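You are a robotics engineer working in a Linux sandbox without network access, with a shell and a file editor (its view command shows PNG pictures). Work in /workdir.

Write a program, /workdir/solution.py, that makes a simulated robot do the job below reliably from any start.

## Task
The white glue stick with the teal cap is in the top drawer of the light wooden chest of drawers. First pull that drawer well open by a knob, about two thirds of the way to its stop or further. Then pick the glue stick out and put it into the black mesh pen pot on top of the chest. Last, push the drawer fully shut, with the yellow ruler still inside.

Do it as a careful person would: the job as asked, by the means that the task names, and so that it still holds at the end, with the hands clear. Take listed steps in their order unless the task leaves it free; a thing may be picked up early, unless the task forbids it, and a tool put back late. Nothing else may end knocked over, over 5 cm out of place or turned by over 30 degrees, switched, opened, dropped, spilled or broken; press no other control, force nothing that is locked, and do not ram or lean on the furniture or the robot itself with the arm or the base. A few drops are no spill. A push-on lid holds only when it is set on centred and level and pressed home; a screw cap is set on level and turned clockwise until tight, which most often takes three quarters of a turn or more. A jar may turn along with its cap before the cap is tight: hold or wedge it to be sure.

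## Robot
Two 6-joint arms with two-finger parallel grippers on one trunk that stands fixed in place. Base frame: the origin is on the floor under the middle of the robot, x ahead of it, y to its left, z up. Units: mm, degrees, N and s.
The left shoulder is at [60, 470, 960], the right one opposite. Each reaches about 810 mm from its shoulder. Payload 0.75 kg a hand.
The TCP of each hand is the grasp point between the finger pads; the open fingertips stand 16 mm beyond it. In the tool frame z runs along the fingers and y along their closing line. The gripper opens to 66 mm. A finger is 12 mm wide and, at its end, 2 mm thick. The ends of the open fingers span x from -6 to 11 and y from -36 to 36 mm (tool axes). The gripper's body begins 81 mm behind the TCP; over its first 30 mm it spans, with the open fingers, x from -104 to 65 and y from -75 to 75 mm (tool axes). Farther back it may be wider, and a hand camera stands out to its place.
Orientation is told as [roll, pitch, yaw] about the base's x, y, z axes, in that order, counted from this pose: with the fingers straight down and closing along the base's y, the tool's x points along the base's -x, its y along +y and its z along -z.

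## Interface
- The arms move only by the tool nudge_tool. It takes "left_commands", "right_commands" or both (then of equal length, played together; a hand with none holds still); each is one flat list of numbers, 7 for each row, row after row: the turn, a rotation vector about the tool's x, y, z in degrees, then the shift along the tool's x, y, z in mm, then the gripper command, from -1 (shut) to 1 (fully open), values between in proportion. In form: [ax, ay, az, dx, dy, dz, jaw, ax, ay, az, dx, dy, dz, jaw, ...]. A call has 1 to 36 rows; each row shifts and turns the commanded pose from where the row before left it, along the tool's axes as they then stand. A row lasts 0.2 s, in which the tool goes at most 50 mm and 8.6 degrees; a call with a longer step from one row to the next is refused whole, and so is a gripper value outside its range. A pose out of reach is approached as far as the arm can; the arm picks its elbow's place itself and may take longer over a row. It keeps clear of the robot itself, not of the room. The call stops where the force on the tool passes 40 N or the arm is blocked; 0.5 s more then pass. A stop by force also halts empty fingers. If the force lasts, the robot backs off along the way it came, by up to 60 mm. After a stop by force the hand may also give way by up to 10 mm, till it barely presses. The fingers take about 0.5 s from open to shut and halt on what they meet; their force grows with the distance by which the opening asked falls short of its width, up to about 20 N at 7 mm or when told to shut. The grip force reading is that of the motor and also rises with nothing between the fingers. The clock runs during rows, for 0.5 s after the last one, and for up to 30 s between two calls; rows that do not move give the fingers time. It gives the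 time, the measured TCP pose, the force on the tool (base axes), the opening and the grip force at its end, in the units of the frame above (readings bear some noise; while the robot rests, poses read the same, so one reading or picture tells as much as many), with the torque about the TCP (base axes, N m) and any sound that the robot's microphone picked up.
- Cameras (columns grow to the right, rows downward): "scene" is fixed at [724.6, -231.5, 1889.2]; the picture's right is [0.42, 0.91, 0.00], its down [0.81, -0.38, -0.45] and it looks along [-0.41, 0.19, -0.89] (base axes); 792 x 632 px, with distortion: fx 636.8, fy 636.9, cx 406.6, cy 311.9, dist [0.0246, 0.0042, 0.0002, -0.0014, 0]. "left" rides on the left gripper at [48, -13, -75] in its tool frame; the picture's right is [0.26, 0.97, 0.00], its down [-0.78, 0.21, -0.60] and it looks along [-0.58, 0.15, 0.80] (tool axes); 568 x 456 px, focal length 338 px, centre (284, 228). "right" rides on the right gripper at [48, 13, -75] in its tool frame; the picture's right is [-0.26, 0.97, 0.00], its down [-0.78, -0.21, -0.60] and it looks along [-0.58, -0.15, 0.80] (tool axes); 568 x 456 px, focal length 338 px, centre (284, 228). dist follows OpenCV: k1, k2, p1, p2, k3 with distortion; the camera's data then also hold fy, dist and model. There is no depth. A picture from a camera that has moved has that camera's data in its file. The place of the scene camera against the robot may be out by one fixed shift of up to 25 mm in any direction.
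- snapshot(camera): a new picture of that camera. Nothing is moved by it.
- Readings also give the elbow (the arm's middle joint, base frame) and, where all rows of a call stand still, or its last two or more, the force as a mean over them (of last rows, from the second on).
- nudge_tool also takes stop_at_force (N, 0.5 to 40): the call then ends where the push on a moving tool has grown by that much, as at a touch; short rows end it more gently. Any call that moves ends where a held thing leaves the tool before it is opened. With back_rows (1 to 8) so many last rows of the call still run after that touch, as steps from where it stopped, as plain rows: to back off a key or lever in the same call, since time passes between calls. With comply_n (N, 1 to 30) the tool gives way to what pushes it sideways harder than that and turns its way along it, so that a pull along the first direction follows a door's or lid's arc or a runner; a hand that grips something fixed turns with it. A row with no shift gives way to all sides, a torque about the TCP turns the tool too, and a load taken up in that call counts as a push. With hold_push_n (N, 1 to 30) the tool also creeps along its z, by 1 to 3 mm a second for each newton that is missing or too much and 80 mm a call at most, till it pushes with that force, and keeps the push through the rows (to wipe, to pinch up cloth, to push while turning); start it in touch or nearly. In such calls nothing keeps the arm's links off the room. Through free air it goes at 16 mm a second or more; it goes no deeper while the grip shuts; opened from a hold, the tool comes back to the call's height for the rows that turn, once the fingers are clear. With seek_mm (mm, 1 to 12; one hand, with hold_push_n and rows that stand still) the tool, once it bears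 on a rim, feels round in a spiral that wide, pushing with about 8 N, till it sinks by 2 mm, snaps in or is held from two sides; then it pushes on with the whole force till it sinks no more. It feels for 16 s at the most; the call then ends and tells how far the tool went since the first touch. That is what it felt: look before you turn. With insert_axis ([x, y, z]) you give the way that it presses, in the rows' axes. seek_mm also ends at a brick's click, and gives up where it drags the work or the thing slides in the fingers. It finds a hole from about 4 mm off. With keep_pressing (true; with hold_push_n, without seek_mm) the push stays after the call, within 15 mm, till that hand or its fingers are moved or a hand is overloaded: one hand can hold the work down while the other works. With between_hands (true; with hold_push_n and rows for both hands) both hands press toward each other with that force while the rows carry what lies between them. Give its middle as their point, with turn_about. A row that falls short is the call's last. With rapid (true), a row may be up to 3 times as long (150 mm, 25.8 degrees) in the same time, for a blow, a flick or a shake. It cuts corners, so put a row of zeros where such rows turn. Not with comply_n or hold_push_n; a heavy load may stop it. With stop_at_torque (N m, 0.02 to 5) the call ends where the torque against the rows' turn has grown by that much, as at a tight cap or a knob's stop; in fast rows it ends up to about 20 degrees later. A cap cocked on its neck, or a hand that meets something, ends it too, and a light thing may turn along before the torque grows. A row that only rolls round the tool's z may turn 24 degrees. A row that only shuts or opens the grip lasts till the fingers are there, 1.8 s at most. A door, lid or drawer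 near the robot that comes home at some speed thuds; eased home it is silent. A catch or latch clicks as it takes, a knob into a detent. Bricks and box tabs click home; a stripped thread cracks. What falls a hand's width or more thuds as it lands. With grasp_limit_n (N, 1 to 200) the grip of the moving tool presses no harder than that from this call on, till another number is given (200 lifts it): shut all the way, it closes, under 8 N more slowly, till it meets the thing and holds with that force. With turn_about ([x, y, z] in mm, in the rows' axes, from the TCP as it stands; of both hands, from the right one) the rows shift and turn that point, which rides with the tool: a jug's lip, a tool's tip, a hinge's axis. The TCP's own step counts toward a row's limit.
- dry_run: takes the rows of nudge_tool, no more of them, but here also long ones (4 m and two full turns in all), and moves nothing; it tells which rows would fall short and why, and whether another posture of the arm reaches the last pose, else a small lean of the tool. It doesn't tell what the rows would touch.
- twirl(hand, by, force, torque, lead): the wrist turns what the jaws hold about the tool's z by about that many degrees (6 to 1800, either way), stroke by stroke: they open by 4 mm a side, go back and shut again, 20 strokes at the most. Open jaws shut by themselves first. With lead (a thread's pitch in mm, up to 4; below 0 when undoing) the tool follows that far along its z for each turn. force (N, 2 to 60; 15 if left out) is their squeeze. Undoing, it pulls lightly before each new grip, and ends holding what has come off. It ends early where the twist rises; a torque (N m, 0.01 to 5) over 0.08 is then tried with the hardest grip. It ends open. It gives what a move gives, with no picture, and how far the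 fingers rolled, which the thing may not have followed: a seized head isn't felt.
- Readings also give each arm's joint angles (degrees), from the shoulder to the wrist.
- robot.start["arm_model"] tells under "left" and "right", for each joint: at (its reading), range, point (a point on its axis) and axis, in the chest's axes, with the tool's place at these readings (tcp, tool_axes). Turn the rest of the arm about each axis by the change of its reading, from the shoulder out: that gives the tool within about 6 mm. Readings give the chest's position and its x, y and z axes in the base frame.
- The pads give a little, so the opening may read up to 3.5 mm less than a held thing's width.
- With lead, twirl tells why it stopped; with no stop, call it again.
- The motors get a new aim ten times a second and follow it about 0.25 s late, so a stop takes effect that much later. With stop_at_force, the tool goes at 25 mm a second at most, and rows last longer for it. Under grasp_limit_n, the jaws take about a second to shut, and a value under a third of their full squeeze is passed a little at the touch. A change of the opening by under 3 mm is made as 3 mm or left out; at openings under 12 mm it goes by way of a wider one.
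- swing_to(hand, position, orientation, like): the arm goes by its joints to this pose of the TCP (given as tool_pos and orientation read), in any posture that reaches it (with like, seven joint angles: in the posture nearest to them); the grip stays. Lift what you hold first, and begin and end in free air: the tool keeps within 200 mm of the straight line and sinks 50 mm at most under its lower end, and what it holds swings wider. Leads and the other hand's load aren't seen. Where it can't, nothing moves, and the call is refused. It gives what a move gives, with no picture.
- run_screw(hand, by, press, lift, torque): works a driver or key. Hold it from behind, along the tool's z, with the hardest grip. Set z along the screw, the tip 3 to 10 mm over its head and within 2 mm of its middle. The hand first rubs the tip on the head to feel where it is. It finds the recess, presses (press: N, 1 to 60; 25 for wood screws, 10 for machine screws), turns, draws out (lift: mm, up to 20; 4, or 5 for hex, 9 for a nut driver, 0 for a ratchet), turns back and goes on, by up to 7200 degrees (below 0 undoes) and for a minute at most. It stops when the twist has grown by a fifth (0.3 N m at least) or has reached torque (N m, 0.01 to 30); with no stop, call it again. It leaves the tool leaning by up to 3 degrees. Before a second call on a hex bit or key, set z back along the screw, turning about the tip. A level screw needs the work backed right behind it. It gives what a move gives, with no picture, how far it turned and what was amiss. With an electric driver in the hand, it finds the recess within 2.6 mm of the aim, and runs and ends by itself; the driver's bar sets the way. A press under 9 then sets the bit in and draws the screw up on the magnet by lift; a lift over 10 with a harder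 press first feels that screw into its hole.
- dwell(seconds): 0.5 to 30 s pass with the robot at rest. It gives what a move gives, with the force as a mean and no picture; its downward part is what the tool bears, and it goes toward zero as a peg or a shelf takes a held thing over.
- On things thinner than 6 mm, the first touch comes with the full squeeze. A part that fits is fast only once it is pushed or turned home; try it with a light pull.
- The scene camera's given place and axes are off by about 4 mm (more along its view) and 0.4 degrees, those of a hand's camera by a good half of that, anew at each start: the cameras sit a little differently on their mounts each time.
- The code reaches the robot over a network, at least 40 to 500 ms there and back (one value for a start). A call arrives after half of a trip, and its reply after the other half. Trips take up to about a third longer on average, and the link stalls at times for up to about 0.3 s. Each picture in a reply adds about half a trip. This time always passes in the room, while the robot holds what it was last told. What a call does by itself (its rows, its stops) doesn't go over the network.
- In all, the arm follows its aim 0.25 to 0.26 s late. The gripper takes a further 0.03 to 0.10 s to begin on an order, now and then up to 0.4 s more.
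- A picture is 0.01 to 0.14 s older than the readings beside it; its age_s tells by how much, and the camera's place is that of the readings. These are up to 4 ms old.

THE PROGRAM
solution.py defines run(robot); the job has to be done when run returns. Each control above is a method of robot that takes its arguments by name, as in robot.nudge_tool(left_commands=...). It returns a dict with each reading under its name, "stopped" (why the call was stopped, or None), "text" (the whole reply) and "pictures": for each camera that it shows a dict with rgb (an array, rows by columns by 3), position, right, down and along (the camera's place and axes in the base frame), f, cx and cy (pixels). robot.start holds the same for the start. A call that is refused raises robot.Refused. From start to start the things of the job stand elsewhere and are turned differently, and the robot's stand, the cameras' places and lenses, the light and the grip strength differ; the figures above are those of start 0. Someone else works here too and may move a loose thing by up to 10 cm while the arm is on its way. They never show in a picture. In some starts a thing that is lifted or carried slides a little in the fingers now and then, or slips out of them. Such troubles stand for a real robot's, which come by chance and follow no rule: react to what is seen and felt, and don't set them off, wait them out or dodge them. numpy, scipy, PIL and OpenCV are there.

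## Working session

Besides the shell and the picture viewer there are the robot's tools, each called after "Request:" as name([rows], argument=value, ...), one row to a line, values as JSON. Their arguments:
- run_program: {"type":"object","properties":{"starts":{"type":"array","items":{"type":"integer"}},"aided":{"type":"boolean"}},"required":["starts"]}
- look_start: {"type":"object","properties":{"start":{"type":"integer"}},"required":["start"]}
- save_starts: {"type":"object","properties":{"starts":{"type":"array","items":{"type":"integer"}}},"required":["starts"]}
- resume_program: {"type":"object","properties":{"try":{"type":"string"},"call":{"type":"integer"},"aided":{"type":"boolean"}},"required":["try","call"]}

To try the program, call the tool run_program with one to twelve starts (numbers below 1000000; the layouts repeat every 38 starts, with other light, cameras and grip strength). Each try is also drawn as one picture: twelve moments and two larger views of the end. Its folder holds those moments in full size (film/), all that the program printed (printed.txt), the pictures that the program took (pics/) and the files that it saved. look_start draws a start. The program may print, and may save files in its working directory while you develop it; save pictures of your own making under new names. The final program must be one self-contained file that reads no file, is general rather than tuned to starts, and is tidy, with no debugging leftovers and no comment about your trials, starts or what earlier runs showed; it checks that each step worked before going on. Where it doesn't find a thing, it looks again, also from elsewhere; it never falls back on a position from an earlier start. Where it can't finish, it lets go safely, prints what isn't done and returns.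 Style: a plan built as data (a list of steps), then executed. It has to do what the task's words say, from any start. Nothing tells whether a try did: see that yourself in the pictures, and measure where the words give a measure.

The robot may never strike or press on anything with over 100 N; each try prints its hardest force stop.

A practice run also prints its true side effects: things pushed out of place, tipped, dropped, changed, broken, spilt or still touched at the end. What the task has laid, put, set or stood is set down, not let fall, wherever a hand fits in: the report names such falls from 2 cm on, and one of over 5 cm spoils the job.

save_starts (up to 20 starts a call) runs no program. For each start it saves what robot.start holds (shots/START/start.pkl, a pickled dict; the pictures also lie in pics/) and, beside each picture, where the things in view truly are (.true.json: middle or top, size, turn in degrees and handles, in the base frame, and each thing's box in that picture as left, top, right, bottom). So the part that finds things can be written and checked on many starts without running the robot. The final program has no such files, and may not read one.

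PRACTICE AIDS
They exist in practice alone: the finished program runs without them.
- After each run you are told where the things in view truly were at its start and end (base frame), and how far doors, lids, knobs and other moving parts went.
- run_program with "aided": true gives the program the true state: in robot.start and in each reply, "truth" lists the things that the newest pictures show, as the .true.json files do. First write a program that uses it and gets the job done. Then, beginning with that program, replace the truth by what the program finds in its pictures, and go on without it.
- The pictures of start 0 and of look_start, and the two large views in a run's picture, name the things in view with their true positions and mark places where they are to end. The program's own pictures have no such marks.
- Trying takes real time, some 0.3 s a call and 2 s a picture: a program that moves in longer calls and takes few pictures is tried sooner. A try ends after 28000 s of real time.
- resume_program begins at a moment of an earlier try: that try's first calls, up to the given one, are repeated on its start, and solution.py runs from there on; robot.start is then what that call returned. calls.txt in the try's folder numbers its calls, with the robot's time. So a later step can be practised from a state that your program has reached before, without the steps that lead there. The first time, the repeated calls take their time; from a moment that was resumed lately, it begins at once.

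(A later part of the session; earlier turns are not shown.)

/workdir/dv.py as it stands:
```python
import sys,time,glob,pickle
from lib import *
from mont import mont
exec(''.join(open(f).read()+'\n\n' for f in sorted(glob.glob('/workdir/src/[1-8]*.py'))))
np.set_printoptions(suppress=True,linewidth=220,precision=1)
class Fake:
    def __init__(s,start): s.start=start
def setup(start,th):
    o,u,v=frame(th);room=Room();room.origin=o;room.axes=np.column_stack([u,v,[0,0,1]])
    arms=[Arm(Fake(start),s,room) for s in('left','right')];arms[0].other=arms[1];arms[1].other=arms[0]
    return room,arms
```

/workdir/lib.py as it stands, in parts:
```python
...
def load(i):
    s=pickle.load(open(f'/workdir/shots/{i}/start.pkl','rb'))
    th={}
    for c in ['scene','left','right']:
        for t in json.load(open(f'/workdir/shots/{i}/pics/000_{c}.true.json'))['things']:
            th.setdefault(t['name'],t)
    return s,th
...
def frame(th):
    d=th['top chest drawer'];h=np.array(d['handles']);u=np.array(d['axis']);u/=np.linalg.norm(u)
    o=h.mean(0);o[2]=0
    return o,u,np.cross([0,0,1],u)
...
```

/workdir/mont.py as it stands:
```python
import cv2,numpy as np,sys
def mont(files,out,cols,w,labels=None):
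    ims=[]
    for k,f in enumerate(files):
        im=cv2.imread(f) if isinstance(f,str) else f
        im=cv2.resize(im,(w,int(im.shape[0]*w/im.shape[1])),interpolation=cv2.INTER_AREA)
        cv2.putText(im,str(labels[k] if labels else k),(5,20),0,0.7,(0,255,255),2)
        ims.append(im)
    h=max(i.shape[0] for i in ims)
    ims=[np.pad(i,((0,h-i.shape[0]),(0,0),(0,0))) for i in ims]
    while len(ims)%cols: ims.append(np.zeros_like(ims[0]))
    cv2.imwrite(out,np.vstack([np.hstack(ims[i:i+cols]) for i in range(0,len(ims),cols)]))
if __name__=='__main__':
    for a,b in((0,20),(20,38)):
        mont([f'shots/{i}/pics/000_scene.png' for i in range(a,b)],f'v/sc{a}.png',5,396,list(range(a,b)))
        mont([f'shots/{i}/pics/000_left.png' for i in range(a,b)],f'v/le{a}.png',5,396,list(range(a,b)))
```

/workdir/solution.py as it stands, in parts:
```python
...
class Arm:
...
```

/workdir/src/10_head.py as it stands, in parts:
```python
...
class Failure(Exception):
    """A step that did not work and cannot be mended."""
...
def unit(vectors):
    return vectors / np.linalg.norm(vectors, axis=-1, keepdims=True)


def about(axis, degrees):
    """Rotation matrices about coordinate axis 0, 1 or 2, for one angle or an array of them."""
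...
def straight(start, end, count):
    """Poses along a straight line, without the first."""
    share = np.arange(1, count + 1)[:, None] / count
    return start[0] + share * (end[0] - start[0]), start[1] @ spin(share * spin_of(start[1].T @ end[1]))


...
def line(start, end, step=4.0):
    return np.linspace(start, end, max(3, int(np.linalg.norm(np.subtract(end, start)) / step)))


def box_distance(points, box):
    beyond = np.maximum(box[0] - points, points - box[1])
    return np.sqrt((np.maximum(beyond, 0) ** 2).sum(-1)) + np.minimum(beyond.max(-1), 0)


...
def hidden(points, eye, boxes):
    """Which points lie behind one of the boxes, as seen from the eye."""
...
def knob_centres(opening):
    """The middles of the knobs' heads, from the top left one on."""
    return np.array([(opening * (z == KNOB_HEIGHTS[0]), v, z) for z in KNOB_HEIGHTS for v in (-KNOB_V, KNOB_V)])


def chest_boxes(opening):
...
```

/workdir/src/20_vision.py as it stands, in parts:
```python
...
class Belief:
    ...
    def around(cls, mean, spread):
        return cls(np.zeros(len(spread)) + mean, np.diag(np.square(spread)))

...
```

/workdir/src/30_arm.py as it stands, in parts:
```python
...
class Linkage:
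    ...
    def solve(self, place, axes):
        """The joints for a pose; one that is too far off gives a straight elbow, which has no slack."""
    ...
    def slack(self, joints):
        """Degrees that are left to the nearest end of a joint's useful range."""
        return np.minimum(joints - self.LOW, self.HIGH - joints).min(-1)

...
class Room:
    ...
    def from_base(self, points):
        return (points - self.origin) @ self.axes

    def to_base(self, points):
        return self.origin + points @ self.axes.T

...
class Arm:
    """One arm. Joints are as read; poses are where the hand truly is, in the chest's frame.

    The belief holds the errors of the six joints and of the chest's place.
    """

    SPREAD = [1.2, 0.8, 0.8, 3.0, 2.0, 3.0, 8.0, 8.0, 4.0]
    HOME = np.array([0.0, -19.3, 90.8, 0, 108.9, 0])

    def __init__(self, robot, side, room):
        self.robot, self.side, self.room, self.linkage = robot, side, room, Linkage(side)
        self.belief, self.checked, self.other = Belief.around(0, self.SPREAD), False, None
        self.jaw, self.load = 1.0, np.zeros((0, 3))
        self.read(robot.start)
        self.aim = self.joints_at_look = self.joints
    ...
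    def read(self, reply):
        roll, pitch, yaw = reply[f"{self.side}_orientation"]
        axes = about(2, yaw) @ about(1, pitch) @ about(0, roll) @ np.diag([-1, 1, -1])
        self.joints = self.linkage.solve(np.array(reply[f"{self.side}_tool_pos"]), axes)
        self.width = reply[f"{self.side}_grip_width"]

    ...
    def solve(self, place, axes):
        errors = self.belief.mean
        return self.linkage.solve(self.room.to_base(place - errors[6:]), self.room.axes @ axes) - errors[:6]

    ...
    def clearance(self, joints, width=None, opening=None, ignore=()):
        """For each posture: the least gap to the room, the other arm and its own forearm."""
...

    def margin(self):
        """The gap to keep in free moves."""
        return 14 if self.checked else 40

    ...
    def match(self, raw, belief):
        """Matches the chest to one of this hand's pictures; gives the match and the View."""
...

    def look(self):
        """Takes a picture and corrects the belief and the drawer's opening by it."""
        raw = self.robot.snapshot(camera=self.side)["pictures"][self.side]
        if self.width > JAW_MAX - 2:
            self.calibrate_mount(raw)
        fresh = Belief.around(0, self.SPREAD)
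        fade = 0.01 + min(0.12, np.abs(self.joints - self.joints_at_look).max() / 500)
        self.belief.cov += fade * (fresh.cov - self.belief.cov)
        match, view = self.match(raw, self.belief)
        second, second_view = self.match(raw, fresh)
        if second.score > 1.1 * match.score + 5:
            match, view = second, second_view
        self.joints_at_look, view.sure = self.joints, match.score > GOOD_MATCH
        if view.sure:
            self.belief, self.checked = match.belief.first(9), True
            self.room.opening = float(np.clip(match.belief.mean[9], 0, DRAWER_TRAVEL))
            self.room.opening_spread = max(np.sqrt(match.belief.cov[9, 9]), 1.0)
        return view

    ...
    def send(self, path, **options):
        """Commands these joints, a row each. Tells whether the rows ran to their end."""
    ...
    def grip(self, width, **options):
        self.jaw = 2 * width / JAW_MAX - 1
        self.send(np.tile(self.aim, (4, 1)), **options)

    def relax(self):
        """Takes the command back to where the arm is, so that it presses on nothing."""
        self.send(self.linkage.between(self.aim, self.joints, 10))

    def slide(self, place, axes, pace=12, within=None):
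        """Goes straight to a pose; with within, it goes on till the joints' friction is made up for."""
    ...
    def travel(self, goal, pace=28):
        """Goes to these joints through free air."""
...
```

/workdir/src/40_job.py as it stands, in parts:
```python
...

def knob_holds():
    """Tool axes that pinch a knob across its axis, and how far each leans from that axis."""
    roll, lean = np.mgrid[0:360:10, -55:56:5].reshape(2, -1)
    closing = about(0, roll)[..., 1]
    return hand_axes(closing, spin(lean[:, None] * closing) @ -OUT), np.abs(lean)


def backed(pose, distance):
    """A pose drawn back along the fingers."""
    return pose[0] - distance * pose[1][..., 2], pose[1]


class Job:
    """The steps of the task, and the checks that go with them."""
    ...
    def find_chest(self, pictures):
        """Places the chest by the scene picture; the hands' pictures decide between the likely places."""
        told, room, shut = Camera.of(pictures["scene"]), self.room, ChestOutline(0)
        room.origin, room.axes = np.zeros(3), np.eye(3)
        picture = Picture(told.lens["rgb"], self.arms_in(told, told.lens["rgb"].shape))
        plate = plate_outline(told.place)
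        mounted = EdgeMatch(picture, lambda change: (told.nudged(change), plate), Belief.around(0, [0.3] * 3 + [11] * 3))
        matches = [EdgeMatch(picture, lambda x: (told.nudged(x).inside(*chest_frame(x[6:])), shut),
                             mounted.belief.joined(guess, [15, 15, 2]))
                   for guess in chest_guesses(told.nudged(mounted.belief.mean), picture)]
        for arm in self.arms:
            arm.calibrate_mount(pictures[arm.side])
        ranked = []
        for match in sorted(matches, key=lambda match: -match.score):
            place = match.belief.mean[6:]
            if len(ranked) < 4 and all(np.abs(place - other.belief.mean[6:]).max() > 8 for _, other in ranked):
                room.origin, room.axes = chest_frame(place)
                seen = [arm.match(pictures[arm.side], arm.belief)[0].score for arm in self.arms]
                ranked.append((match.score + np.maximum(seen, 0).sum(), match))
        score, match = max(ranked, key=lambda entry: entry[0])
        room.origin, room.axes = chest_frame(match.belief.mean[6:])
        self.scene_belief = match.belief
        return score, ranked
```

```bash
cd /workdir; python3 - <<'EOF'
a=open('src/30_arm.py').read()
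a=a.replace('3.0, 8.0, 8.0, 4.0]','3.0, 10.0, 10.0, 4.0]')
a=a.replace('''    def margin(self):''','''    def ease(self, pose, width, opening=None, ignore=()):
        """For many poses: the lesser of clearance and slack, which is above zero where the arm can be."""
        joints = self.solve(*pose)
        ease = self.linkage.slack(joints)
        reached = ease > 0
        if reached.any():
            ease[reached] = np.minimum(ease[reached], self.clearance(joints[reached], width, opening, ignore))
        return ease

    def margin(self):''')
open('src/30_arm.py','w').write(a)
j=open('src/40_job.py').read()
j=j.replace('''        self.scene_belief = match.belief
        return score, ranked
''','''        self.scene_belief = match.belief
        if score < 4 * GOOD_MATCH:
            raise Failure("the chest of drawers was not found")
        for arm in self.arms:
            arm.look(pictures[arm.side])

    def park(self, arm):
        if np.abs(arm.joints - arm.HOME).max() > 5:
            arm.travel(arm.HOME)

    # The drawer.

    def widest_opening(self):
        """How far the drawer can go before it meets the robot."""
        openings = np.arange(0, DRAWER_TRAVEL)
        edge = line((FACE_U, -FACE_HALF, PLATE[0, 2]), (FACE_U, FACE_HALF, PLATE[0, 2]))
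        gaps = box_distance(self.room.to_base(edge + openings[:, None, None] * OUT), PLATE).min(1)
        return float(np.cumprod(gaps > 0).sum())

    def plan_stroke(self, goal):
        """The arm, knob and hold that take the drawer nearest to this opening in one go, and how far."""
        start = self.room.opening
        openings = np.linspace(start, goal, 2 + int(abs(goal - start) / 20))
        lead = np.sign(goal - start) * ARM_GIVE
        all_axes, lean = knob_holds()
        options = []
        for arm, knob in itertools.product(self.arms, (0, 1)):
            def ease(axes, opening, width, back):
                pose = backed(knob_pose(knob, opening, axes), back)
                return arm.ease(pose, width, opening, ["knob", "stick"])

            least = np.minimum(ease(all_axes, start, JAW_MAX, STAND_OFF), ease(all_axes, start, JAW_MAX, 0))
            left = np.flatnonzero(least > 0)
            for opening in openings[1:]:
                axes = all_axes[left]
                least[left] = np.min([least[left], ease(axes, opening, JAW_MAX, 0), ease(axes, opening, JAW_MAX, 50),
                                      5 + arm.linkage.slack(arm.solve(*knob_pose(knob, opening + lead, axes)))], 0)
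                left = left[least[left] > 0]
                if not len(left):
                    break
                worth = np.minimum(least[left], 3) * 5 - lean[left] * 0.4
                options.append((abs(opening - start) / 2 + 40 * (opening == goal) + 15 * arm.checked + worth.max(),
                                arm, knob, all_axes[left[worth.argmax()]], opening))
        if not options:
            raise Failure("no knob can be reached")
        return max(options, key=lambda option: option[0])[1:]

    def grip_knob(self, arm, knob, axes):
        self.park(arm.other)
        arm.grip(JAW_MAX)
        if not arm.checked:
            self.view_of(arm, knob_centres(self.room.opening)[knob], 350)
        arm.travel(arm.solve(*backed(knob_pose(knob, self.room.opening, axes), STAND_OFF)))
        for back in (40, 0):
            if not arm.look().sure:
                raise Failure("the hand's camera does not show the chest")
            arm.slide(*backed(knob_pose(knob, self.room.opening, axes), back), pace=10, within=1.2)
        arm.grip(0)
        if not 2 * KNOB_RADIUS - 7 < arm.width < 2 * KNOB_RADIUS + 3:
            raise Failure("the fingers missed the knob")

    def drag(self, arm, goal):
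        """Moves the held drawer to an opening, or till it stops or the knob slips."""
        room, way = self.room, np.sign(goal - self.room.opening)
        offset, stalled = arm.pose()[0][0] - room.opening, 0
        while way * (goal - room.opening) > 2 and stalled < 2 * ARM_GIVE:
            left = way * (goal - room.opening)
            step = np.clip(left - 15, 6, 60) if stalled < ARM_GIVE else 6
            place, axes = arm.pose(arm.aim)
            went = arm.send(arm.solve(*straight((place, axes), (place + way * step * OUT, axes), 1 + int(step / 8))))
            moved = way * (arm.pose()[0][0] - offset - room.opening)
            if not went or arm.width < 2 * KNOB_RADIUS - 10:
                room.opening_spread = 25.0
                return
            room.opening += way * moved
            room.opening_spread = np.hypot(room.opening_spread, 0.04 * moved)
            stalled = stalled + step - moved if moved < 0.6 * step else 0

    def let_go(self, arm, back=60):
        arm.relax()
        arm.grip(JAW_MAX)
        arm.slide(*backed(arm.pose(), back))

    def stroke(self, goal):
        arm, knob, axes, reach = self.plan_stroke(goal)
        self.grip_knob(arm, knob, axes)
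        self.drag(arm, reach)
        self.let_go(arm)
        arm.look()

    # Looking around.

    def view_of(self, arm, target, distance, turn=0):
        """Takes the hand's camera to where it sees a point from about this far, and looks."""
        heading, tilt, roll = np.mgrid[0:360:15, 0:76:15, -60:61:30].reshape(3, -1)
        axes = about(2, heading) @ about(1, -tilt) @ about(2, roll) @ np.diag([-1, 1, -1])
        mount = arm.mount()
        eye = target - distance * axes @ unit(mount.axes[2] - 0.25 * mount.axes[1])
        pose = eye - axes @ mount.place, axes
        joints = arm.solve(*pose)
        fit = (arm.ease(pose, arm.width) > 5) & ~hidden(np.tile(target, (len(eye), 1)), eye, chest_boxes(self.room.opening))
        fit[fit] = arm.clearance(joints[fit]) > arm.margin()
        if not fit.any():
            raise Failure("there is no place to look from")
        cost = np.linalg.norm((joints - arm.joints) * (1, 1, 1, 0.5, 0.5, 0.5), axis=1) + 3 * np.abs(
            np.degrees(np.arcsin(unit(eye - target)[:, 2])) - 50)
        arm.travel(joints[np.where(fit, cost, np.inf).argmin()])
        return arm.look()
''')
j=j.replace('''def backed(''','''def knob_pose(knob, opening, axes):
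    return knob_centres(opening)[knob] - axes @ KNOB_IN_HAND, axes


def backed(''')
j=j.replace('''def knob_holds():''','''KNOB_IN_HAND = np.array([2.5, 0.0, -1.0])
STAND_OFF = 100.0
# How far the command may have to run ahead of the soft arm before the drawer follows.
ARM_GIVE = 25.0


def knob_holds():''')
open('src/40_job.py','w').write(j)
a=open('src/30_arm.py').read()
a=a.replace('''    def look(self):
        """Takes a picture and corrects the belief and the drawer's opening by it."""
        raw = self.robot.snapshot(camera=self.side)["pictures"][self.side]
''','''    def look(self, raw=None):
        """Corrects the belief and the drawer's opening by a picture, a new one unless it is given."""
        raw = raw or self.robot.snapshot(camera=self.side)["pictures"][self.side]
''')
open('src/30_arm.py','w').write(a)
EOF
cat > tp1.py <<'EOF'
from dv import *
for i in map(int,sys.argv[1:]) if len(sys.argv)>1 else (0,1,2,3,4,7,8,9,10,12,15,20,28):
    s,th=load(i);o,u,v=frame(th);t0=time.time()
    j=Job(Fake(s));j.room.origin,j.room.axes=o,np.column_stack([u,v,[0,0,1]])
    for a in j.arms: a.joints=a.HOME
    j.arms[i==28].checked=True
    w=j.widest_opening();out=[]
    for goal in (min(265,w-3),0):
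        for k in range(4):
            if abs(j.room.opening-goal)<1: break
            try: arm,knob,axes,reach=j.plan_stroke(goal)
            except Failure as e: out.append(str(e));break
            out.append(f'{arm.side[0]}{knob} lean{np.degrees(np.arccos(-axes[0,2])):.0f} z{axes[:,2].round(1)} cam{"up" if axes[2,0]>0 else "dn"} ->{reach:.0f}');j.room.opening=reach;arm.checked=True
    print(i,th['top chest drawer']['handles'][0],w,out,round(time.time()-t0,1),flush=True)
EOF
python3 tp1.py
```

```text
0 [555.0, 132.0, 786.0] 343.0 ['l0 lean50 z[-0.6  0.5 -0.6] camup ->265', 'l0 lean55 z[-0.6  0.5 -0.6] camup ->0'] 1.2
1 [449.0, 168.0, 786.0] 226.0 ['l0 lean50 z[-0.6 -0.  -0.8] camdn ->223', 'l0 lean55 z[-0.6 -0.  -0.8] camdn ->19', 'l0 lean15 z[-1.   0.  -0.3] camdn ->0'] 1.8
2 [449.0, 97.0, 786.0] 226.0 ['r0 lean35 z[-0.8 -0.5 -0.3] camdn ->223', 'r0 lean35 z[-0.8 -0.5 -0.3] camdn ->0'] 2.0
3 [590.0, 97.0, 786.0] 343.0 ['l0 lean55 z[-0.6  0.7 -0.4] camup ->227', 'r0 lean15 z[-1.  -0.2  0.1] camup ->265', 'r0 lean20 z[-0.9 -0.2 -0.3] camdn ->76', 'l0 lean45 z[-0.7  0.5 -0.5] camup ->0'] 1.6
4 [590.0, 238.0, 786.0] 343.0 ['l0 lean30 z[-0.9  0.3 -0.4] camup ->265', 'l0 lean30 z[-0.9  0.3 -0.4] camup ->0'] 1.2
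7 [626.0, 132.0, 786.0] 343.0 ['l0 lean55 z[-0.6  0.7 -0.4] camup ->265', 'l0 lean55 z[-0.6  0.7 -0.4] camup ->0'] 0.8
8 [520.0, 97.0, 786.0] 327.0 ['r0 lean30 z[-0.9 -0.2 -0.4] camdn ->265', 'r0 lean35 z[-0.8 -0.3 -0.5] camdn ->19', 'l0 lean35 z[-0.8  0.3 -0.5] camup ->0'] 1.6
9 [520.0, 168.0, 786.0] 327.0 ['l0 lean40 z[-0.8  0.3 -0.6] camdn ->246', 'r1 lean0 z[-1.  0.  0.] camup ->265', 'l0 lean45 z[-0.7  0.2 -0.7] camdn ->19', 'l0 lean20 z[-0.9  0.2 -0.3] camup ->0'] 2.0
10 [590.0, 168.0, 786.0] 343.0 ['l0 lean45 z[-0.7  0.5 -0.5] camup ->265', 'l0 lean50 z[-0.6  0.4 -0.7] camup ->0'] 1.0
12 [555.0, 203.0, 786.0] 343.0 ['l0 lean35 z[-0.8  0.3 -0.5] camdn ->265', 'l0 lean40 z[-0.8  0.2 -0.6] camdn ->0'] 1.3
15 [626.0, 203.0, 786.0] 343.0 ['l0 lean40 z[-0.8  0.5 -0.4] camup ->265', 'l0 lean40 z[-0.8  0.5 -0.4] camup ->0'] 0.9
20 [661.0, 168.0, 786.0] 343.0 ['l0 lean55 z[-0.6  0.6 -0.5] camup ->265', 'l0 lean55 z[-0.6  0.6 -0.5] camup ->0'] 0.6
28 [536.0, -349.0, 786.0] 343.0 ['r1 lean0 z[-1.  0.  0.] camup ->265', 'r1 lean0 z[-1.  0.  0.] camup ->0'] 4.4
```

```bash
cd /workdir; cat > devlog.py <<'EOF'
# ---- development logging
import pickle, time, traceback, copy
np.set_printoptions(suppress=True, linewidth=220, precision=1)
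LOG = []
class Spy:
    def __init__(s, r): s.r = r; s.start = r.start; s.truth = r.start.get('truth') or []; s.n = 0
    def nudge_tool(s, **k):
        r = s.r.nudge_tool(**k); s.n += 1; s.last = r
        if r['stopped']: print('   STOPPED', r['stopped'])
        return r
    def dwell(s, **k): s.n += 1; return s.r.dwell(**k)
    def snapshot(s, **k):
        r = s.r.snapshot(**k); s.n += 1; s.truth = r.get('truth') or []; return r
def tr(arm_or_job, name):
    for t in arm_or_job.robot.truth:
        if t['name'] == name: return t
def state(room): return {k: (v if not hasattr(v, '__dict__') else dict(v.__dict__)) for k, v in room.__dict__.items()}
_look, _send, _match = Arm.look, Arm.send, Arm.match
def look(self, raw=None):
    before = dict(side=self.side, belief=(self.belief.mean.copy(), self.belief.cov.copy()), room=state(self.room), width=self.width, load=self.load.copy(), joints=self.joints.copy(), at_look=self.joints_at_look.copy())
    p0 = self.pose(); self.scores = []
    v = _look(self, raw); p1 = self.pose(); d = tr(self, 'top chest drawer')
    LOG.append(dict(before, n=self.robot.n, raw=v.camera.lens, mount=self.mount_change.copy(), told=(self.told_mount.place, self.told_mount.axes), cam=(v.camera.place, v.camera.axes), after=self.belief.mean.copy(), opening=self.room.opening, truth=self.robot.truth, sure=v.sure))
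    print(f'  #{self.robot.n} look {self.side} scores {np.round(self.scores)} err {self.belief.mean} t {self.room.opening:.1f}+-{self.room.opening_spread:.1f} true {d and d["now"]} jump {p1[0]-p0[0]} at {p1[0]} mount {self.mount_change[3:]} {self.mount_score:.0f}')
    return v
def match(self, raw, b):
    m = _match(self, raw, b); self.__dict__.setdefault('scores', []).append(m[0].score); return m
def send(self, path, **k):
    ok = _send(self, path, **k); r = self.robot.last; p = self.pose()
    print(f'  #{self.robot.n} {self.side[0]} {len(path)} at {p[0]} lag {self.pose(self.aim)[0]-p[0]} q {self.joints.round().astype(int)} F {np.array(r[self.side+"_force"])@self.room.axes} w {self.width} {r[self.side+"_gripper_force"]} T {r["time"]}')
    return ok
Arm.look, Arm.send, Arm.match = look, send, match
def traced(name):
    f = getattr(Job, name)
    def g(self, *a, **k):
        short = lambda x: [getattr(y, 'side', y) if not (isinstance(y, np.ndarray) and y.ndim == 2) else y[:, 2] for y in x if not isinstance(y, dict)]
        t0 = time.process_time(); print('>', name, short(a))
        r = f(self, *a, **k)
        if r is not None or time.process_time() - t0 > 3: print('<', name, str(short(r) if isinstance(r, tuple) else r).replace('\n', '')[:300], f'cpu {time.process_time()-t0:.1f}')
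        return r
    setattr(Job, name, g)
for name in [n for n in Job.__dict__ if n[0] != '_' and callable(Job.__dict__[n]) and n not in ('arms_in',)]: traced(name)
_run = run
def run(robot):
    spy = Spy(robot)
    try: _run(spy)
    except BaseException: traceback.print_exc(file=__import__('sys').stdout)
    pickle.dump(LOG, open('log.pkl', 'wb'))
EOF
cat > src/90_run.py <<'EOF'
def run(robot):
    job = Job(robot)
    room = job.room
    job.find_chest(robot.start["pictures"])
    wide = job.widest_opening()
    for _ in range(4):
        if room.opening < min(240, wide - 5):
            try: job.stroke(min(265, wide + 10))
            except Failure as e:
                print('FAIL', e)
                for arm in job.arms:
                    if arm.jaw < 1: job.let_go(arm)
    for arm in job.arms: job.park(arm)
    r = robot.snapshot(camera='scene')
    things = {t['name']: t for t in r['truth']}
    LOG.append(dict(side='scene', raw=r['pictures']['scene'], truth=r['truth'], room=state(room), scene=job.scene_belief.mean))
    arm = job.arms[int(room.origin[1] < -300)]
    for v, d in ((-170, 330), (100, 400)):
        try: job.view_of(arm, np.array([room.opening - 170, v, 780]), d)
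        except Failure as e: print('FAIL', e)
        things.update({t['name']: t for t in robot.truth})
    h = np.array(things['top chest drawer']['handles']); u = unit(np.array(things['top chest drawer']['axis'])); o = h.mean(0) * (1, 1, 0)
    for k, t in things.items():
        if 'centre' in t: print('THING', k, (np.array(t['centre']) - o) @ np.column_stack([u, np.cross(UP, u), UP]), t)
    if 'glue stick' in things:
        for d in (220, 150):
            try: job.view_of(arm, room.from_base(np.array(things['glue stick']['centre'])) + 30 * UP, d)
            except Failure as e: print('FAIL', e)
    try: job.view_of(arm, room.from_base(np.array(things['pen pot']['centre'])) + 30 * UP, 220)
    except Failure as e: print('FAIL', e)
    for _ in range(3):
        if room.opening > 4:
            try: job.stroke(0)
            except Failure as e:
                print('FAIL', e)
                for arm in job.arms:
                    if arm.jaw < 1: job.let_go(arm)
    for arm in job.arms: job.park(arm)
EOF
cat > build.sh <<'EOF'
#!/bin/bash
# build.sh [dev]
cd /workdir
python3 - "$1" <<'PY'
import glob,sys
s='\n\n\n'.join(open(f).read().strip('\n') for f in sorted(glob.glob('src/*.py')))+'\n'
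if sys.argv[1]=='dev': s+='\n\n'+open('devlog.py').read()
open('solution.py','w').write(s);compile(s,'solution.py','exec');print(len(s.splitlines()),'lines')
PY
EOF
chmod +x build.sh; ./build.sh dev
```

```text
1012 lines
```

Request:
run_program(starts=[4,1,3], aided=true)

```text
start 4: the program ran to its end; ended at 128 s after 66 calls; force stops 0; side effects: none; picture: runs/007_start4/film.png
truly, at the start (base frame, mm): top chest drawer middle [853.0, 217.0, 767.0], slid to 0.0 (shut 0.0, open 343.0); pen pot middle [710.0, 235.0, 949.0], turned 105.0 degrees
truly, at the end (base frame, mm): top chest drawer middle [853.0, 216.0, 767.0], slid to 0.4 (shut 0.0, open 343.0); pen pot middle [710.0, 235.0, 949.0], turned 105.0 degrees; desk fan vanes middle [736.0, 411.0, 1165.0], turned to 0.0 degrees (shut 0.0, open 180.0)
truly, parts that move: top chest drawer slides from 0 (shut) to 343 (open) mm: 0 at the start, 0 to 265.2 on the way, 0.4 at the end; desk fan speed dial turns from 0 (shut) to 120 (open) degrees: 0 at the start, 0 to 0 on the way, 0 at the end; dial turns from 0 (shut) to 355 (open) degrees: 0 at the start, 0 to 0 on the way, 0 at the end; second chest drawer slides from 0 (shut) to 343 (open) mm: 0 at the start, 0 to 0 on the way, 0 at the end; desk fan vanes turns from 0 (shut) to 180 (open) degrees: 0 at the start, 0 to 0 on the way, 0 at the end
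[ 294.8 -213.6  805.5] mount [-2.4  1.9  2.8] 79
  #49 l 4 at [ 266.6 -200.5  787.1] lag [  6.8  -6.6 -21.3] q [ 68  57  70 -65  72 -21] F [ -3.5 -11.1   6.8] w 65.5 0.1 T 98.0
  #50 l 1 at [ 265.1 -199.8  784.4] lag [  6.   -6.5 -21.9] q [ 68  57  70 -65  72 -21] F [ -3.4 -11.3   5.8] w 65.5 0.1 T 98.8
  #51 l 4 at [ 265.  -198.7  783.6] lag [  6.2  -7.7 -21.1] q [ 68  57  70 -65  72 -21] F [ -6.8 -19.1   7.7] w 30.0 32.6 T 100.5
> drag ['left', np.float64(0.0)]
  #52 l 8 at [ 230.3 -198.1  783.3] lag [-19.1  -8.2 -20.8] q [ 64  54  76 -69  66 -19] F [19.   2.7  3.9] w 30.0 33.3 T 102.7
  #53 l 1 at [ 224.  -197.9  783. ] lag [-18.9  -8.4 -20.5] q [ 64  54  77 -69  66 -18] F [18.8  2.9  3.5] w 30.0 32.8 T 103.5
  #54 l 8 at [ 160.  -197.8  782.9] lag [-14.8  -8.5 -20.4] q [ 57  52  81 -74  60 -18] F [15.7  0.5  4.2] w 30.0 33.3 T 105.7
  #55 l 8 at [  95.  -197.8  782.7] lag [ -9.8  -8.6 -20.2] q [ 49  51  83 -78  56 -20] F [14.1 -4.8  7.4] w 30.0 32.8 T 107.9
  #56 l 8 at [  33.5 -198.1  782.4] lag [ -8.3  -8.3 -19.9] q [ 42  51  83 -82  50 -22] F [ 13.6 -19.9   7.3] w 30.0 33.4 T 110.1
  #57 l 3 at [  19.  -198.   782.5] lag [-10.9  -8.4 -20. ] q [ 40  51  82 -82  49 -23] F [ 15.  -24.8  10. ] w 30.0 32.9 T 111.3
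  #58 l 1 at [  13.2 -198.2  782.6] lag [-11.1  -8.2 -20.1] q [ 39  51  82 -82  48 -23] F [ 14.4 -26.5   9.4] w 30.0 32.9 T 112.1
  #59 l 1 at [   7.5 -198.1  782.6] lag [-11.4  -8.3 -20.1] q [ 39  51  82 -82  47 -24] F [ 13.8 -26.3  10. ] w 30.0 32.8 T 112.9
  #60 l 1 at [   0.4 -198.3  782.9] lag [-10.3  -8.1 -20.3] q [ 38  52  82 -83  47 -24] F [ 15.5 -23.6   9.9] w 30.0 33.3 T 113.7
> let_go ['left']
  #61 l 3 at [   0.3 -198.3  782.7] lag [0.1 0.1 0.2] q [ 38  52  82 -82  47 -25] F [ 3.8 -7.2 -7.5] w 30.0 33.4 T 114.9
  #62 l 4 at [  -0.3 -197.   784.3] lag [ 0.7 -1.3 -1.4] q [ 38  52  81 -83  47 -25] F [ 3.  -3.  -6.4] w 65.9 0.7 T 116.5
  #63 l 5 at [  38.1 -213.6  822.1] lag [ 7.1 -4.5 -4.8] q [ 42  44  89 -81  50 -23] F [-1.7 16.3 -9.1] w 65.9 0.0 T 118.0
  #64 look left scores [33. 29.] err [ -1.3  -0.3  -0.    2.9  -2.3  -0.3   1.1 -16.2   2.3] t 0.0+-1.8 true 0.4 jump [-2.1  0.   1. ] at [  36.  -213.6  823.1] mount [-2.4  1.9  2.8] 79
< stroke None cpu 3.7
> park ['left']
  #65 l 6 at [  32.6 -200.7  990.6] lag [ 3.7 -1.3 -7.3] q [ 42  26  93 -92  51 -23] F [ 0.2 16.5 -4.2] w 65.9 0.0 T 121.2
  #66 l 31 at [  45.7 -576.3 1165.4] lag [ 2.3  4.9 -2.8] q [ -2 -20  91   1 108  -2] F [ 0.   1.7 -7.4] w 65.9 0.0 T 128.0
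> park ['right']

start 1: the program ran to its end; ended at 224 s after 123 calls; force stops 4, the hardest at 40 N; side effects: none; picture: runs/007_start1/film.png
truly, at the start (base frame, mm): top chest drawer middle [711.0, 146.0, 767.0], slid to 0.0 (shut 0.0, open 343.0); pen pot middle [604.0, 103.0, 949.0], turned -83.0 degrees; desk fan vanes middle [595.0, 340.0, 1165.0], turned to 0.0 degrees (shut 0.0, open 180.0); desk fan speed dial middle [575.0, 320.0, 947.0], turned to 0.0 degrees (shut 0.0, open 120.0); desk fan middle [624.0, 370.0, 1099.0], turned -45.0 degrees
truly, at the end (base frame, mm): top chest drawer middle [711.0, 146.0, 767.0], slid to -0.0 (shut 0.0, open 343.0); pen pot middle [604.0, 103.0, 949.0], turned -83.0 degrees; desk fan middle [624.0, 370.0, 1099.0], turned -45.0 degrees; desk fan speed dial middle [575.0, 320.0, 947.0], turned to 0.0 degrees (shut 0.0, open 120.0)
truly, parts that move: top chest drawer slides from 0 (shut) to 343 (open) mm: 0 at the start, 0 to 227.3 on the way, -0 at the end; desk fan vanes turns from 0 (shut) to 180 (open) degrees: 0 at the start, 0 to 0 on the way, 0 at the end; desk fan speed dial turns from 0 (shut) to 120 (open) degrees: 0 at the start, 0 to 0 on the way, 0 at the end; dial turns from 0 (shut) to 355 (open) degrees: 0 at the start, 0 to 0 on the way, 0 at the end; second chest drawer slides from 0 (shut) to 343 (open) mm: 0 at the start, 0 to 0 on the way, 0 at the end
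.0 T 198.1
  #106 look left scores [50. 47.] err [ -0.5  -0.6   0.4   1.3   1.9   2.1 -13.6 -11.    1.7] t 12.5+-1.0 true 17.4 jump [-1.4  0.1  0. ] at [  46.6 -206.9  797.6] mount [-2.3 -0.9 -1.3] 80
  #107 l 4 at [  15.5 -199.2  784.6] lag [-4.   0.6 -2. ] q [ 63  54  87 -74  74 -10] F [-1.1 -8.1  6.9] w 66.0 0.0 T 200.6
  #108 l 1 at [  15.2 -198.1  784.2] lag [-6.6 -0.9 -2.5] q [ 62  54  87 -75  73 -10] F [4.4 0.  4. ] w 66.0 0.0 T 201.4
  #109 l 1 at [  15.3 -198.3  784.1] lag [-9.2 -2.3 -3. ] q [ 62  54  87 -75  73 -10] F [9.1 6.5 2.4] w 66.0 0.0 T 202.3
  #110 l 1 at [  15.3 -198.5  783.9] lag [-11.8  -3.5  -3.2] q [ 62  54  87 -75  73 -10] F [  1.8 -10.6   7.3] w 65.5 0.0 T 203.1
  #111 l 1 at [  15.1 -198.6  784. ] lag [-14.2  -4.6  -3.4] q [ 62  54  87 -75  73  -9] F [ 7.5 -0.7  5.4] w 65.8 0.1 T 203.9
  #112 l 4 at [  14.3 -198.1  783.7] lag [-13.4  -5.2  -3.2] q [ 62  54  87 -75  73 -10] F [ 2.5 -6.3  5.2] w 30.5 32.7 T 205.6
> drag ['left', np.float64(0.0)]
  #113 l 1 at [  14.2 -198.1  783.7] lag [-19.3  -5.1  -3.2] q [ 62  54  87 -75  73 -10] F [10.5  5.   3.6] w 30.5 32.8 T 206.4
  #114 l 1 at [  12.2 -198.1  783.5] lag [-23.3  -5.1  -3. ] q [ 62  54  87 -76  73  -9] F [17.2  8.1  2.3] w 30.5 32.8 T 207.3
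  #115 l 1 at [   3.9 -197.9  783.4] lag [-21.   -5.3  -2.9] q [ 61  54  88 -77  73  -9] F [17.8  9.5  1.8] w 30.5 32.9 T 208.2
  #116 l 1 at [  -2.5 -198.2  783.2] lag [-20.6  -5.   -2.7] q [ 61  54  88 -77  73  -9] F [18.5 10.2  2.6] w 30.5 33.0 T 209.0
> let_go ['left']
  #117 l 3 at [  -2.1 -198.2  783.4] lag [-0.4 -0.1 -0.2] q [ 61  54  88 -77  73  -9] F [2.1 6.2 1.4] w 30.5 32.9 T 210.2
  #118 l 4 at [  -1.6 -199.6  782.2] lag [-0.9  1.3  1. ] q [ 61  54  89 -77  72  -9] F [1.7 3.4 1.1] w 65.5 0.2 T 211.8
  #119 l 5 at [  50.6 -216.8  790.3] lag [ 1.4  5.4 14.4] q [ 67  53  89 -71  77 -10] F [  0.7   6.6 -10.1] w 65.5 0.1 T 213.5
  #120 look left scores [38. 40.] err [ -0.5  -0.5   0.4   1.4   1.8   2.2 -14.3 -11.7   1.7] t 0.0+-1.0 true -0.0 jump [-0.8 -0.9 -0.9] at [  49.8 -217.6  789.4] mount [-2.3 -0.9 -1.3] 80
< stroke None cpu 3.0
> park ['left']
  #121 l 13 at [   9.8 -230.6 1111.1] lag [-3.7 -2.7 15.2] q [ 57  11  78 -47  83 -12] F [-0.9 -0.4 -7.7] w 65.5 0.0 T 218.6
  #122 l 16 at [ -81.4 -514.8 1165.1] lag [ 6.5 -2.4  1.5] q [  5 -21  91   0 110  -4] F [-6.6  9.7  8. ] w 65.5 0.1 T 222.5
  #123 l 2 at [-103.7 -525.7 1159. ] lag [0.9 3.6 1.4] q [ -1 -19  91   1 109  -2] F [ 7.9 -5.2 -8. ] w 65.5 0.2 T 223.5
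> park ['right']

start 3: the program ran to its end; ended at 183 s after 92 calls; force stops 0; side effects: none; picture: runs/007_start3/film.png
truly, at the start (base frame, mm): top chest drawer middle [853.0, 75.0, 767.0], slid to 0.0 (shut 0.0, open 343.0); pen pot middle [641.0, 128.0, 949.0], turned 79.0 degrees; desk fan plug middle [670.0, 670.0, 1000.0], turned -45.0 degrees
truly, at the end (base frame, mm): top chest drawer middle [812.0, 35.0, 767.0], slid to 57.4 (shut 0.0, open 343.0); pen pot middle [641.0, 128.0, 949.0], turned 79.0 degrees
truly, parts that move: top chest drawer slides from 0 (shut) to 343 (open) mm: 0 at the start, 0 to 263.3 on the way, 57.4 at the end; desk fan vanes turns from 0 (shut) to 180 (open) degrees: 0 at the start, 0 to 0 on the way, 0 at the end; desk fan speed dial turns from 0 (shut) to 120 (open) degrees: 0 at the start, 0 to 0 on the way, 0 at the end; dial turns from 0 (shut) to 355 (open) degrees: 0 at the start, 0 to 0 on the way, 0 at the end; second chest drawer slides from 0 (shut) to 343 (open) mm: 0 at the start, 0 to 0 on the way, 0 at the end
1.1] 78
  #75 r 4 at [ 264.6 -202.   796.5] lag [-3.3 -1.4 -0.8] q [  50   41  123 -166   56  -13] F [10.  -0.1  7.8] w 66.0 0.1 T 151.2
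  #76 r 3 at [ 261.4 -200.6  782.5] lag [-0.8 -1.3 -0.1] q [  50   43  121 -166   55  -13] F [10.1 -0.9  8. ] w 66.0 0.1 T 152.5
  #77 r 1 at [ 260.4 -201.3  784. ] lag [ 2.6 -0.6 -0.8] q [  50   43  121 -166   55  -13] F [-4.2 -1.   4.8] w 66.0 0.1 T 153.3
  #78 r 1 at [ 263.6 -200.6  782.9] lag [ 2.8 -0.5 -0.3] q [  50   43  122 -166   56  -13] F [-5.7 -0.8  4.5] w 66.0 0.1 T 154.1
  #79 r 4 at [ 264.  -200.1  782.3] lag [ 2.4 -1.   0.3] q [  50   43  122 -167   56  -13] F [-4.4  1.4 -0.2] w 31.2 22.8 T 155.9
> drag ['right', np.float64(56.43890587312231)]
  #80 r 8 at [ 212.4 -199.4  780.7] lag [-6.  -1.7  1.8] q [  49   46  110 -166   47  -15] F [24.8  0.5 12.8] w 30.4 21.0 T 158.2
  #81 r 8 at [ 150.9 -199.1  780.6] lag [-4.5 -2.   2. ] q [  48   52   94 -164   37  -18] F [25.7  0.2 12.3] w 30.4 20.2 T 160.4
  #82 r 8 at [  90.1 -198.6  780.8] lag [-3.7 -2.5  1.7] q [  48   60   76 -161   26  -23] F [29.5  2.  12.5] w 30.4 21.0 T 162.6
  #83 r 3 at [  72.5 -198.5  780.9] lag [-4.6 -2.6  1.7] q [  48   62   69 -159   22  -25] F [30.1 -1.2 13.4] w 30.4 21.2 T 163.9
  #84 r 1 at [  65.7 -198.5  780.9] lag [-3.8 -2.6  1.7] q [  48   63   67 -158   21  -26] F [30.9  1.  13.1] w 30.4 20.1 T 164.7
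  #85 r 1 at [  59.2 -198.5  781.1] lag [-3.3 -2.6  1.5] q [  48   64   64 -155   19  -28] F [31.1  1.1 12.5] w 30.4 20.8 T 165.6
  #86 r 1 at [  52.8 -198.3  780.9] lag [-2.9 -2.8  1.7] q [  48   66   61 -154   18  -30] F [31.5 -0.5 13. ] w 30.4 20.7 T 166.4
> let_go ['right']
  #87 r 1 at [  52.5 -198.2  780.9] lag [ 0.2 -0.2  0.1] q [  48   66   61 -153   18  -31] F [-7.9  0.   1. ] w 30.4 21.3 T 167.4
  #88 r 4 at [  54.  -198.6  778.3] lag [-1.2  0.2  2.6] q [  48   66   62 -154   18  -30] F [-5.3 -0.9  1.5] w 66.0 0.1 T 169.0
  #89 r 5 at [ 115.  -198.1  774.6] lag [-6.2 -4.2 27.1] q [  48   56   83 -160   27  -23] F [-17.5  -0.8 -11.8] w 66.0 0.0 T 170.6
  #90 look right scores [84. 84.] err [ 0.8 -0.2 -0.1 -3.2 -0.4 -0.3  2.9 -4.5 -0.2] t 51.0+-1.2 true 57.4 jump [ 0.6 -1.2 -0. ] at [ 115.5 -199.3  774.5] mount [-1.4 -3.3  1.1] 80
< stroke None cpu 3.6
> stroke [0]
> plan_stroke [0]
FAIL no knob can be reached
> stroke [0]
> plan_stroke [0]
FAIL no knob can be reached
> park ['left']
> park ['right']
  #92 r 48 at [ 609.7   -1.6 1157.7] lag [ 2.4 -3.1  2. ] q [  0 -19  91   0 109   0] F [-8.5  7.4  7.6] w 66.0 0.1 T 182.8
```

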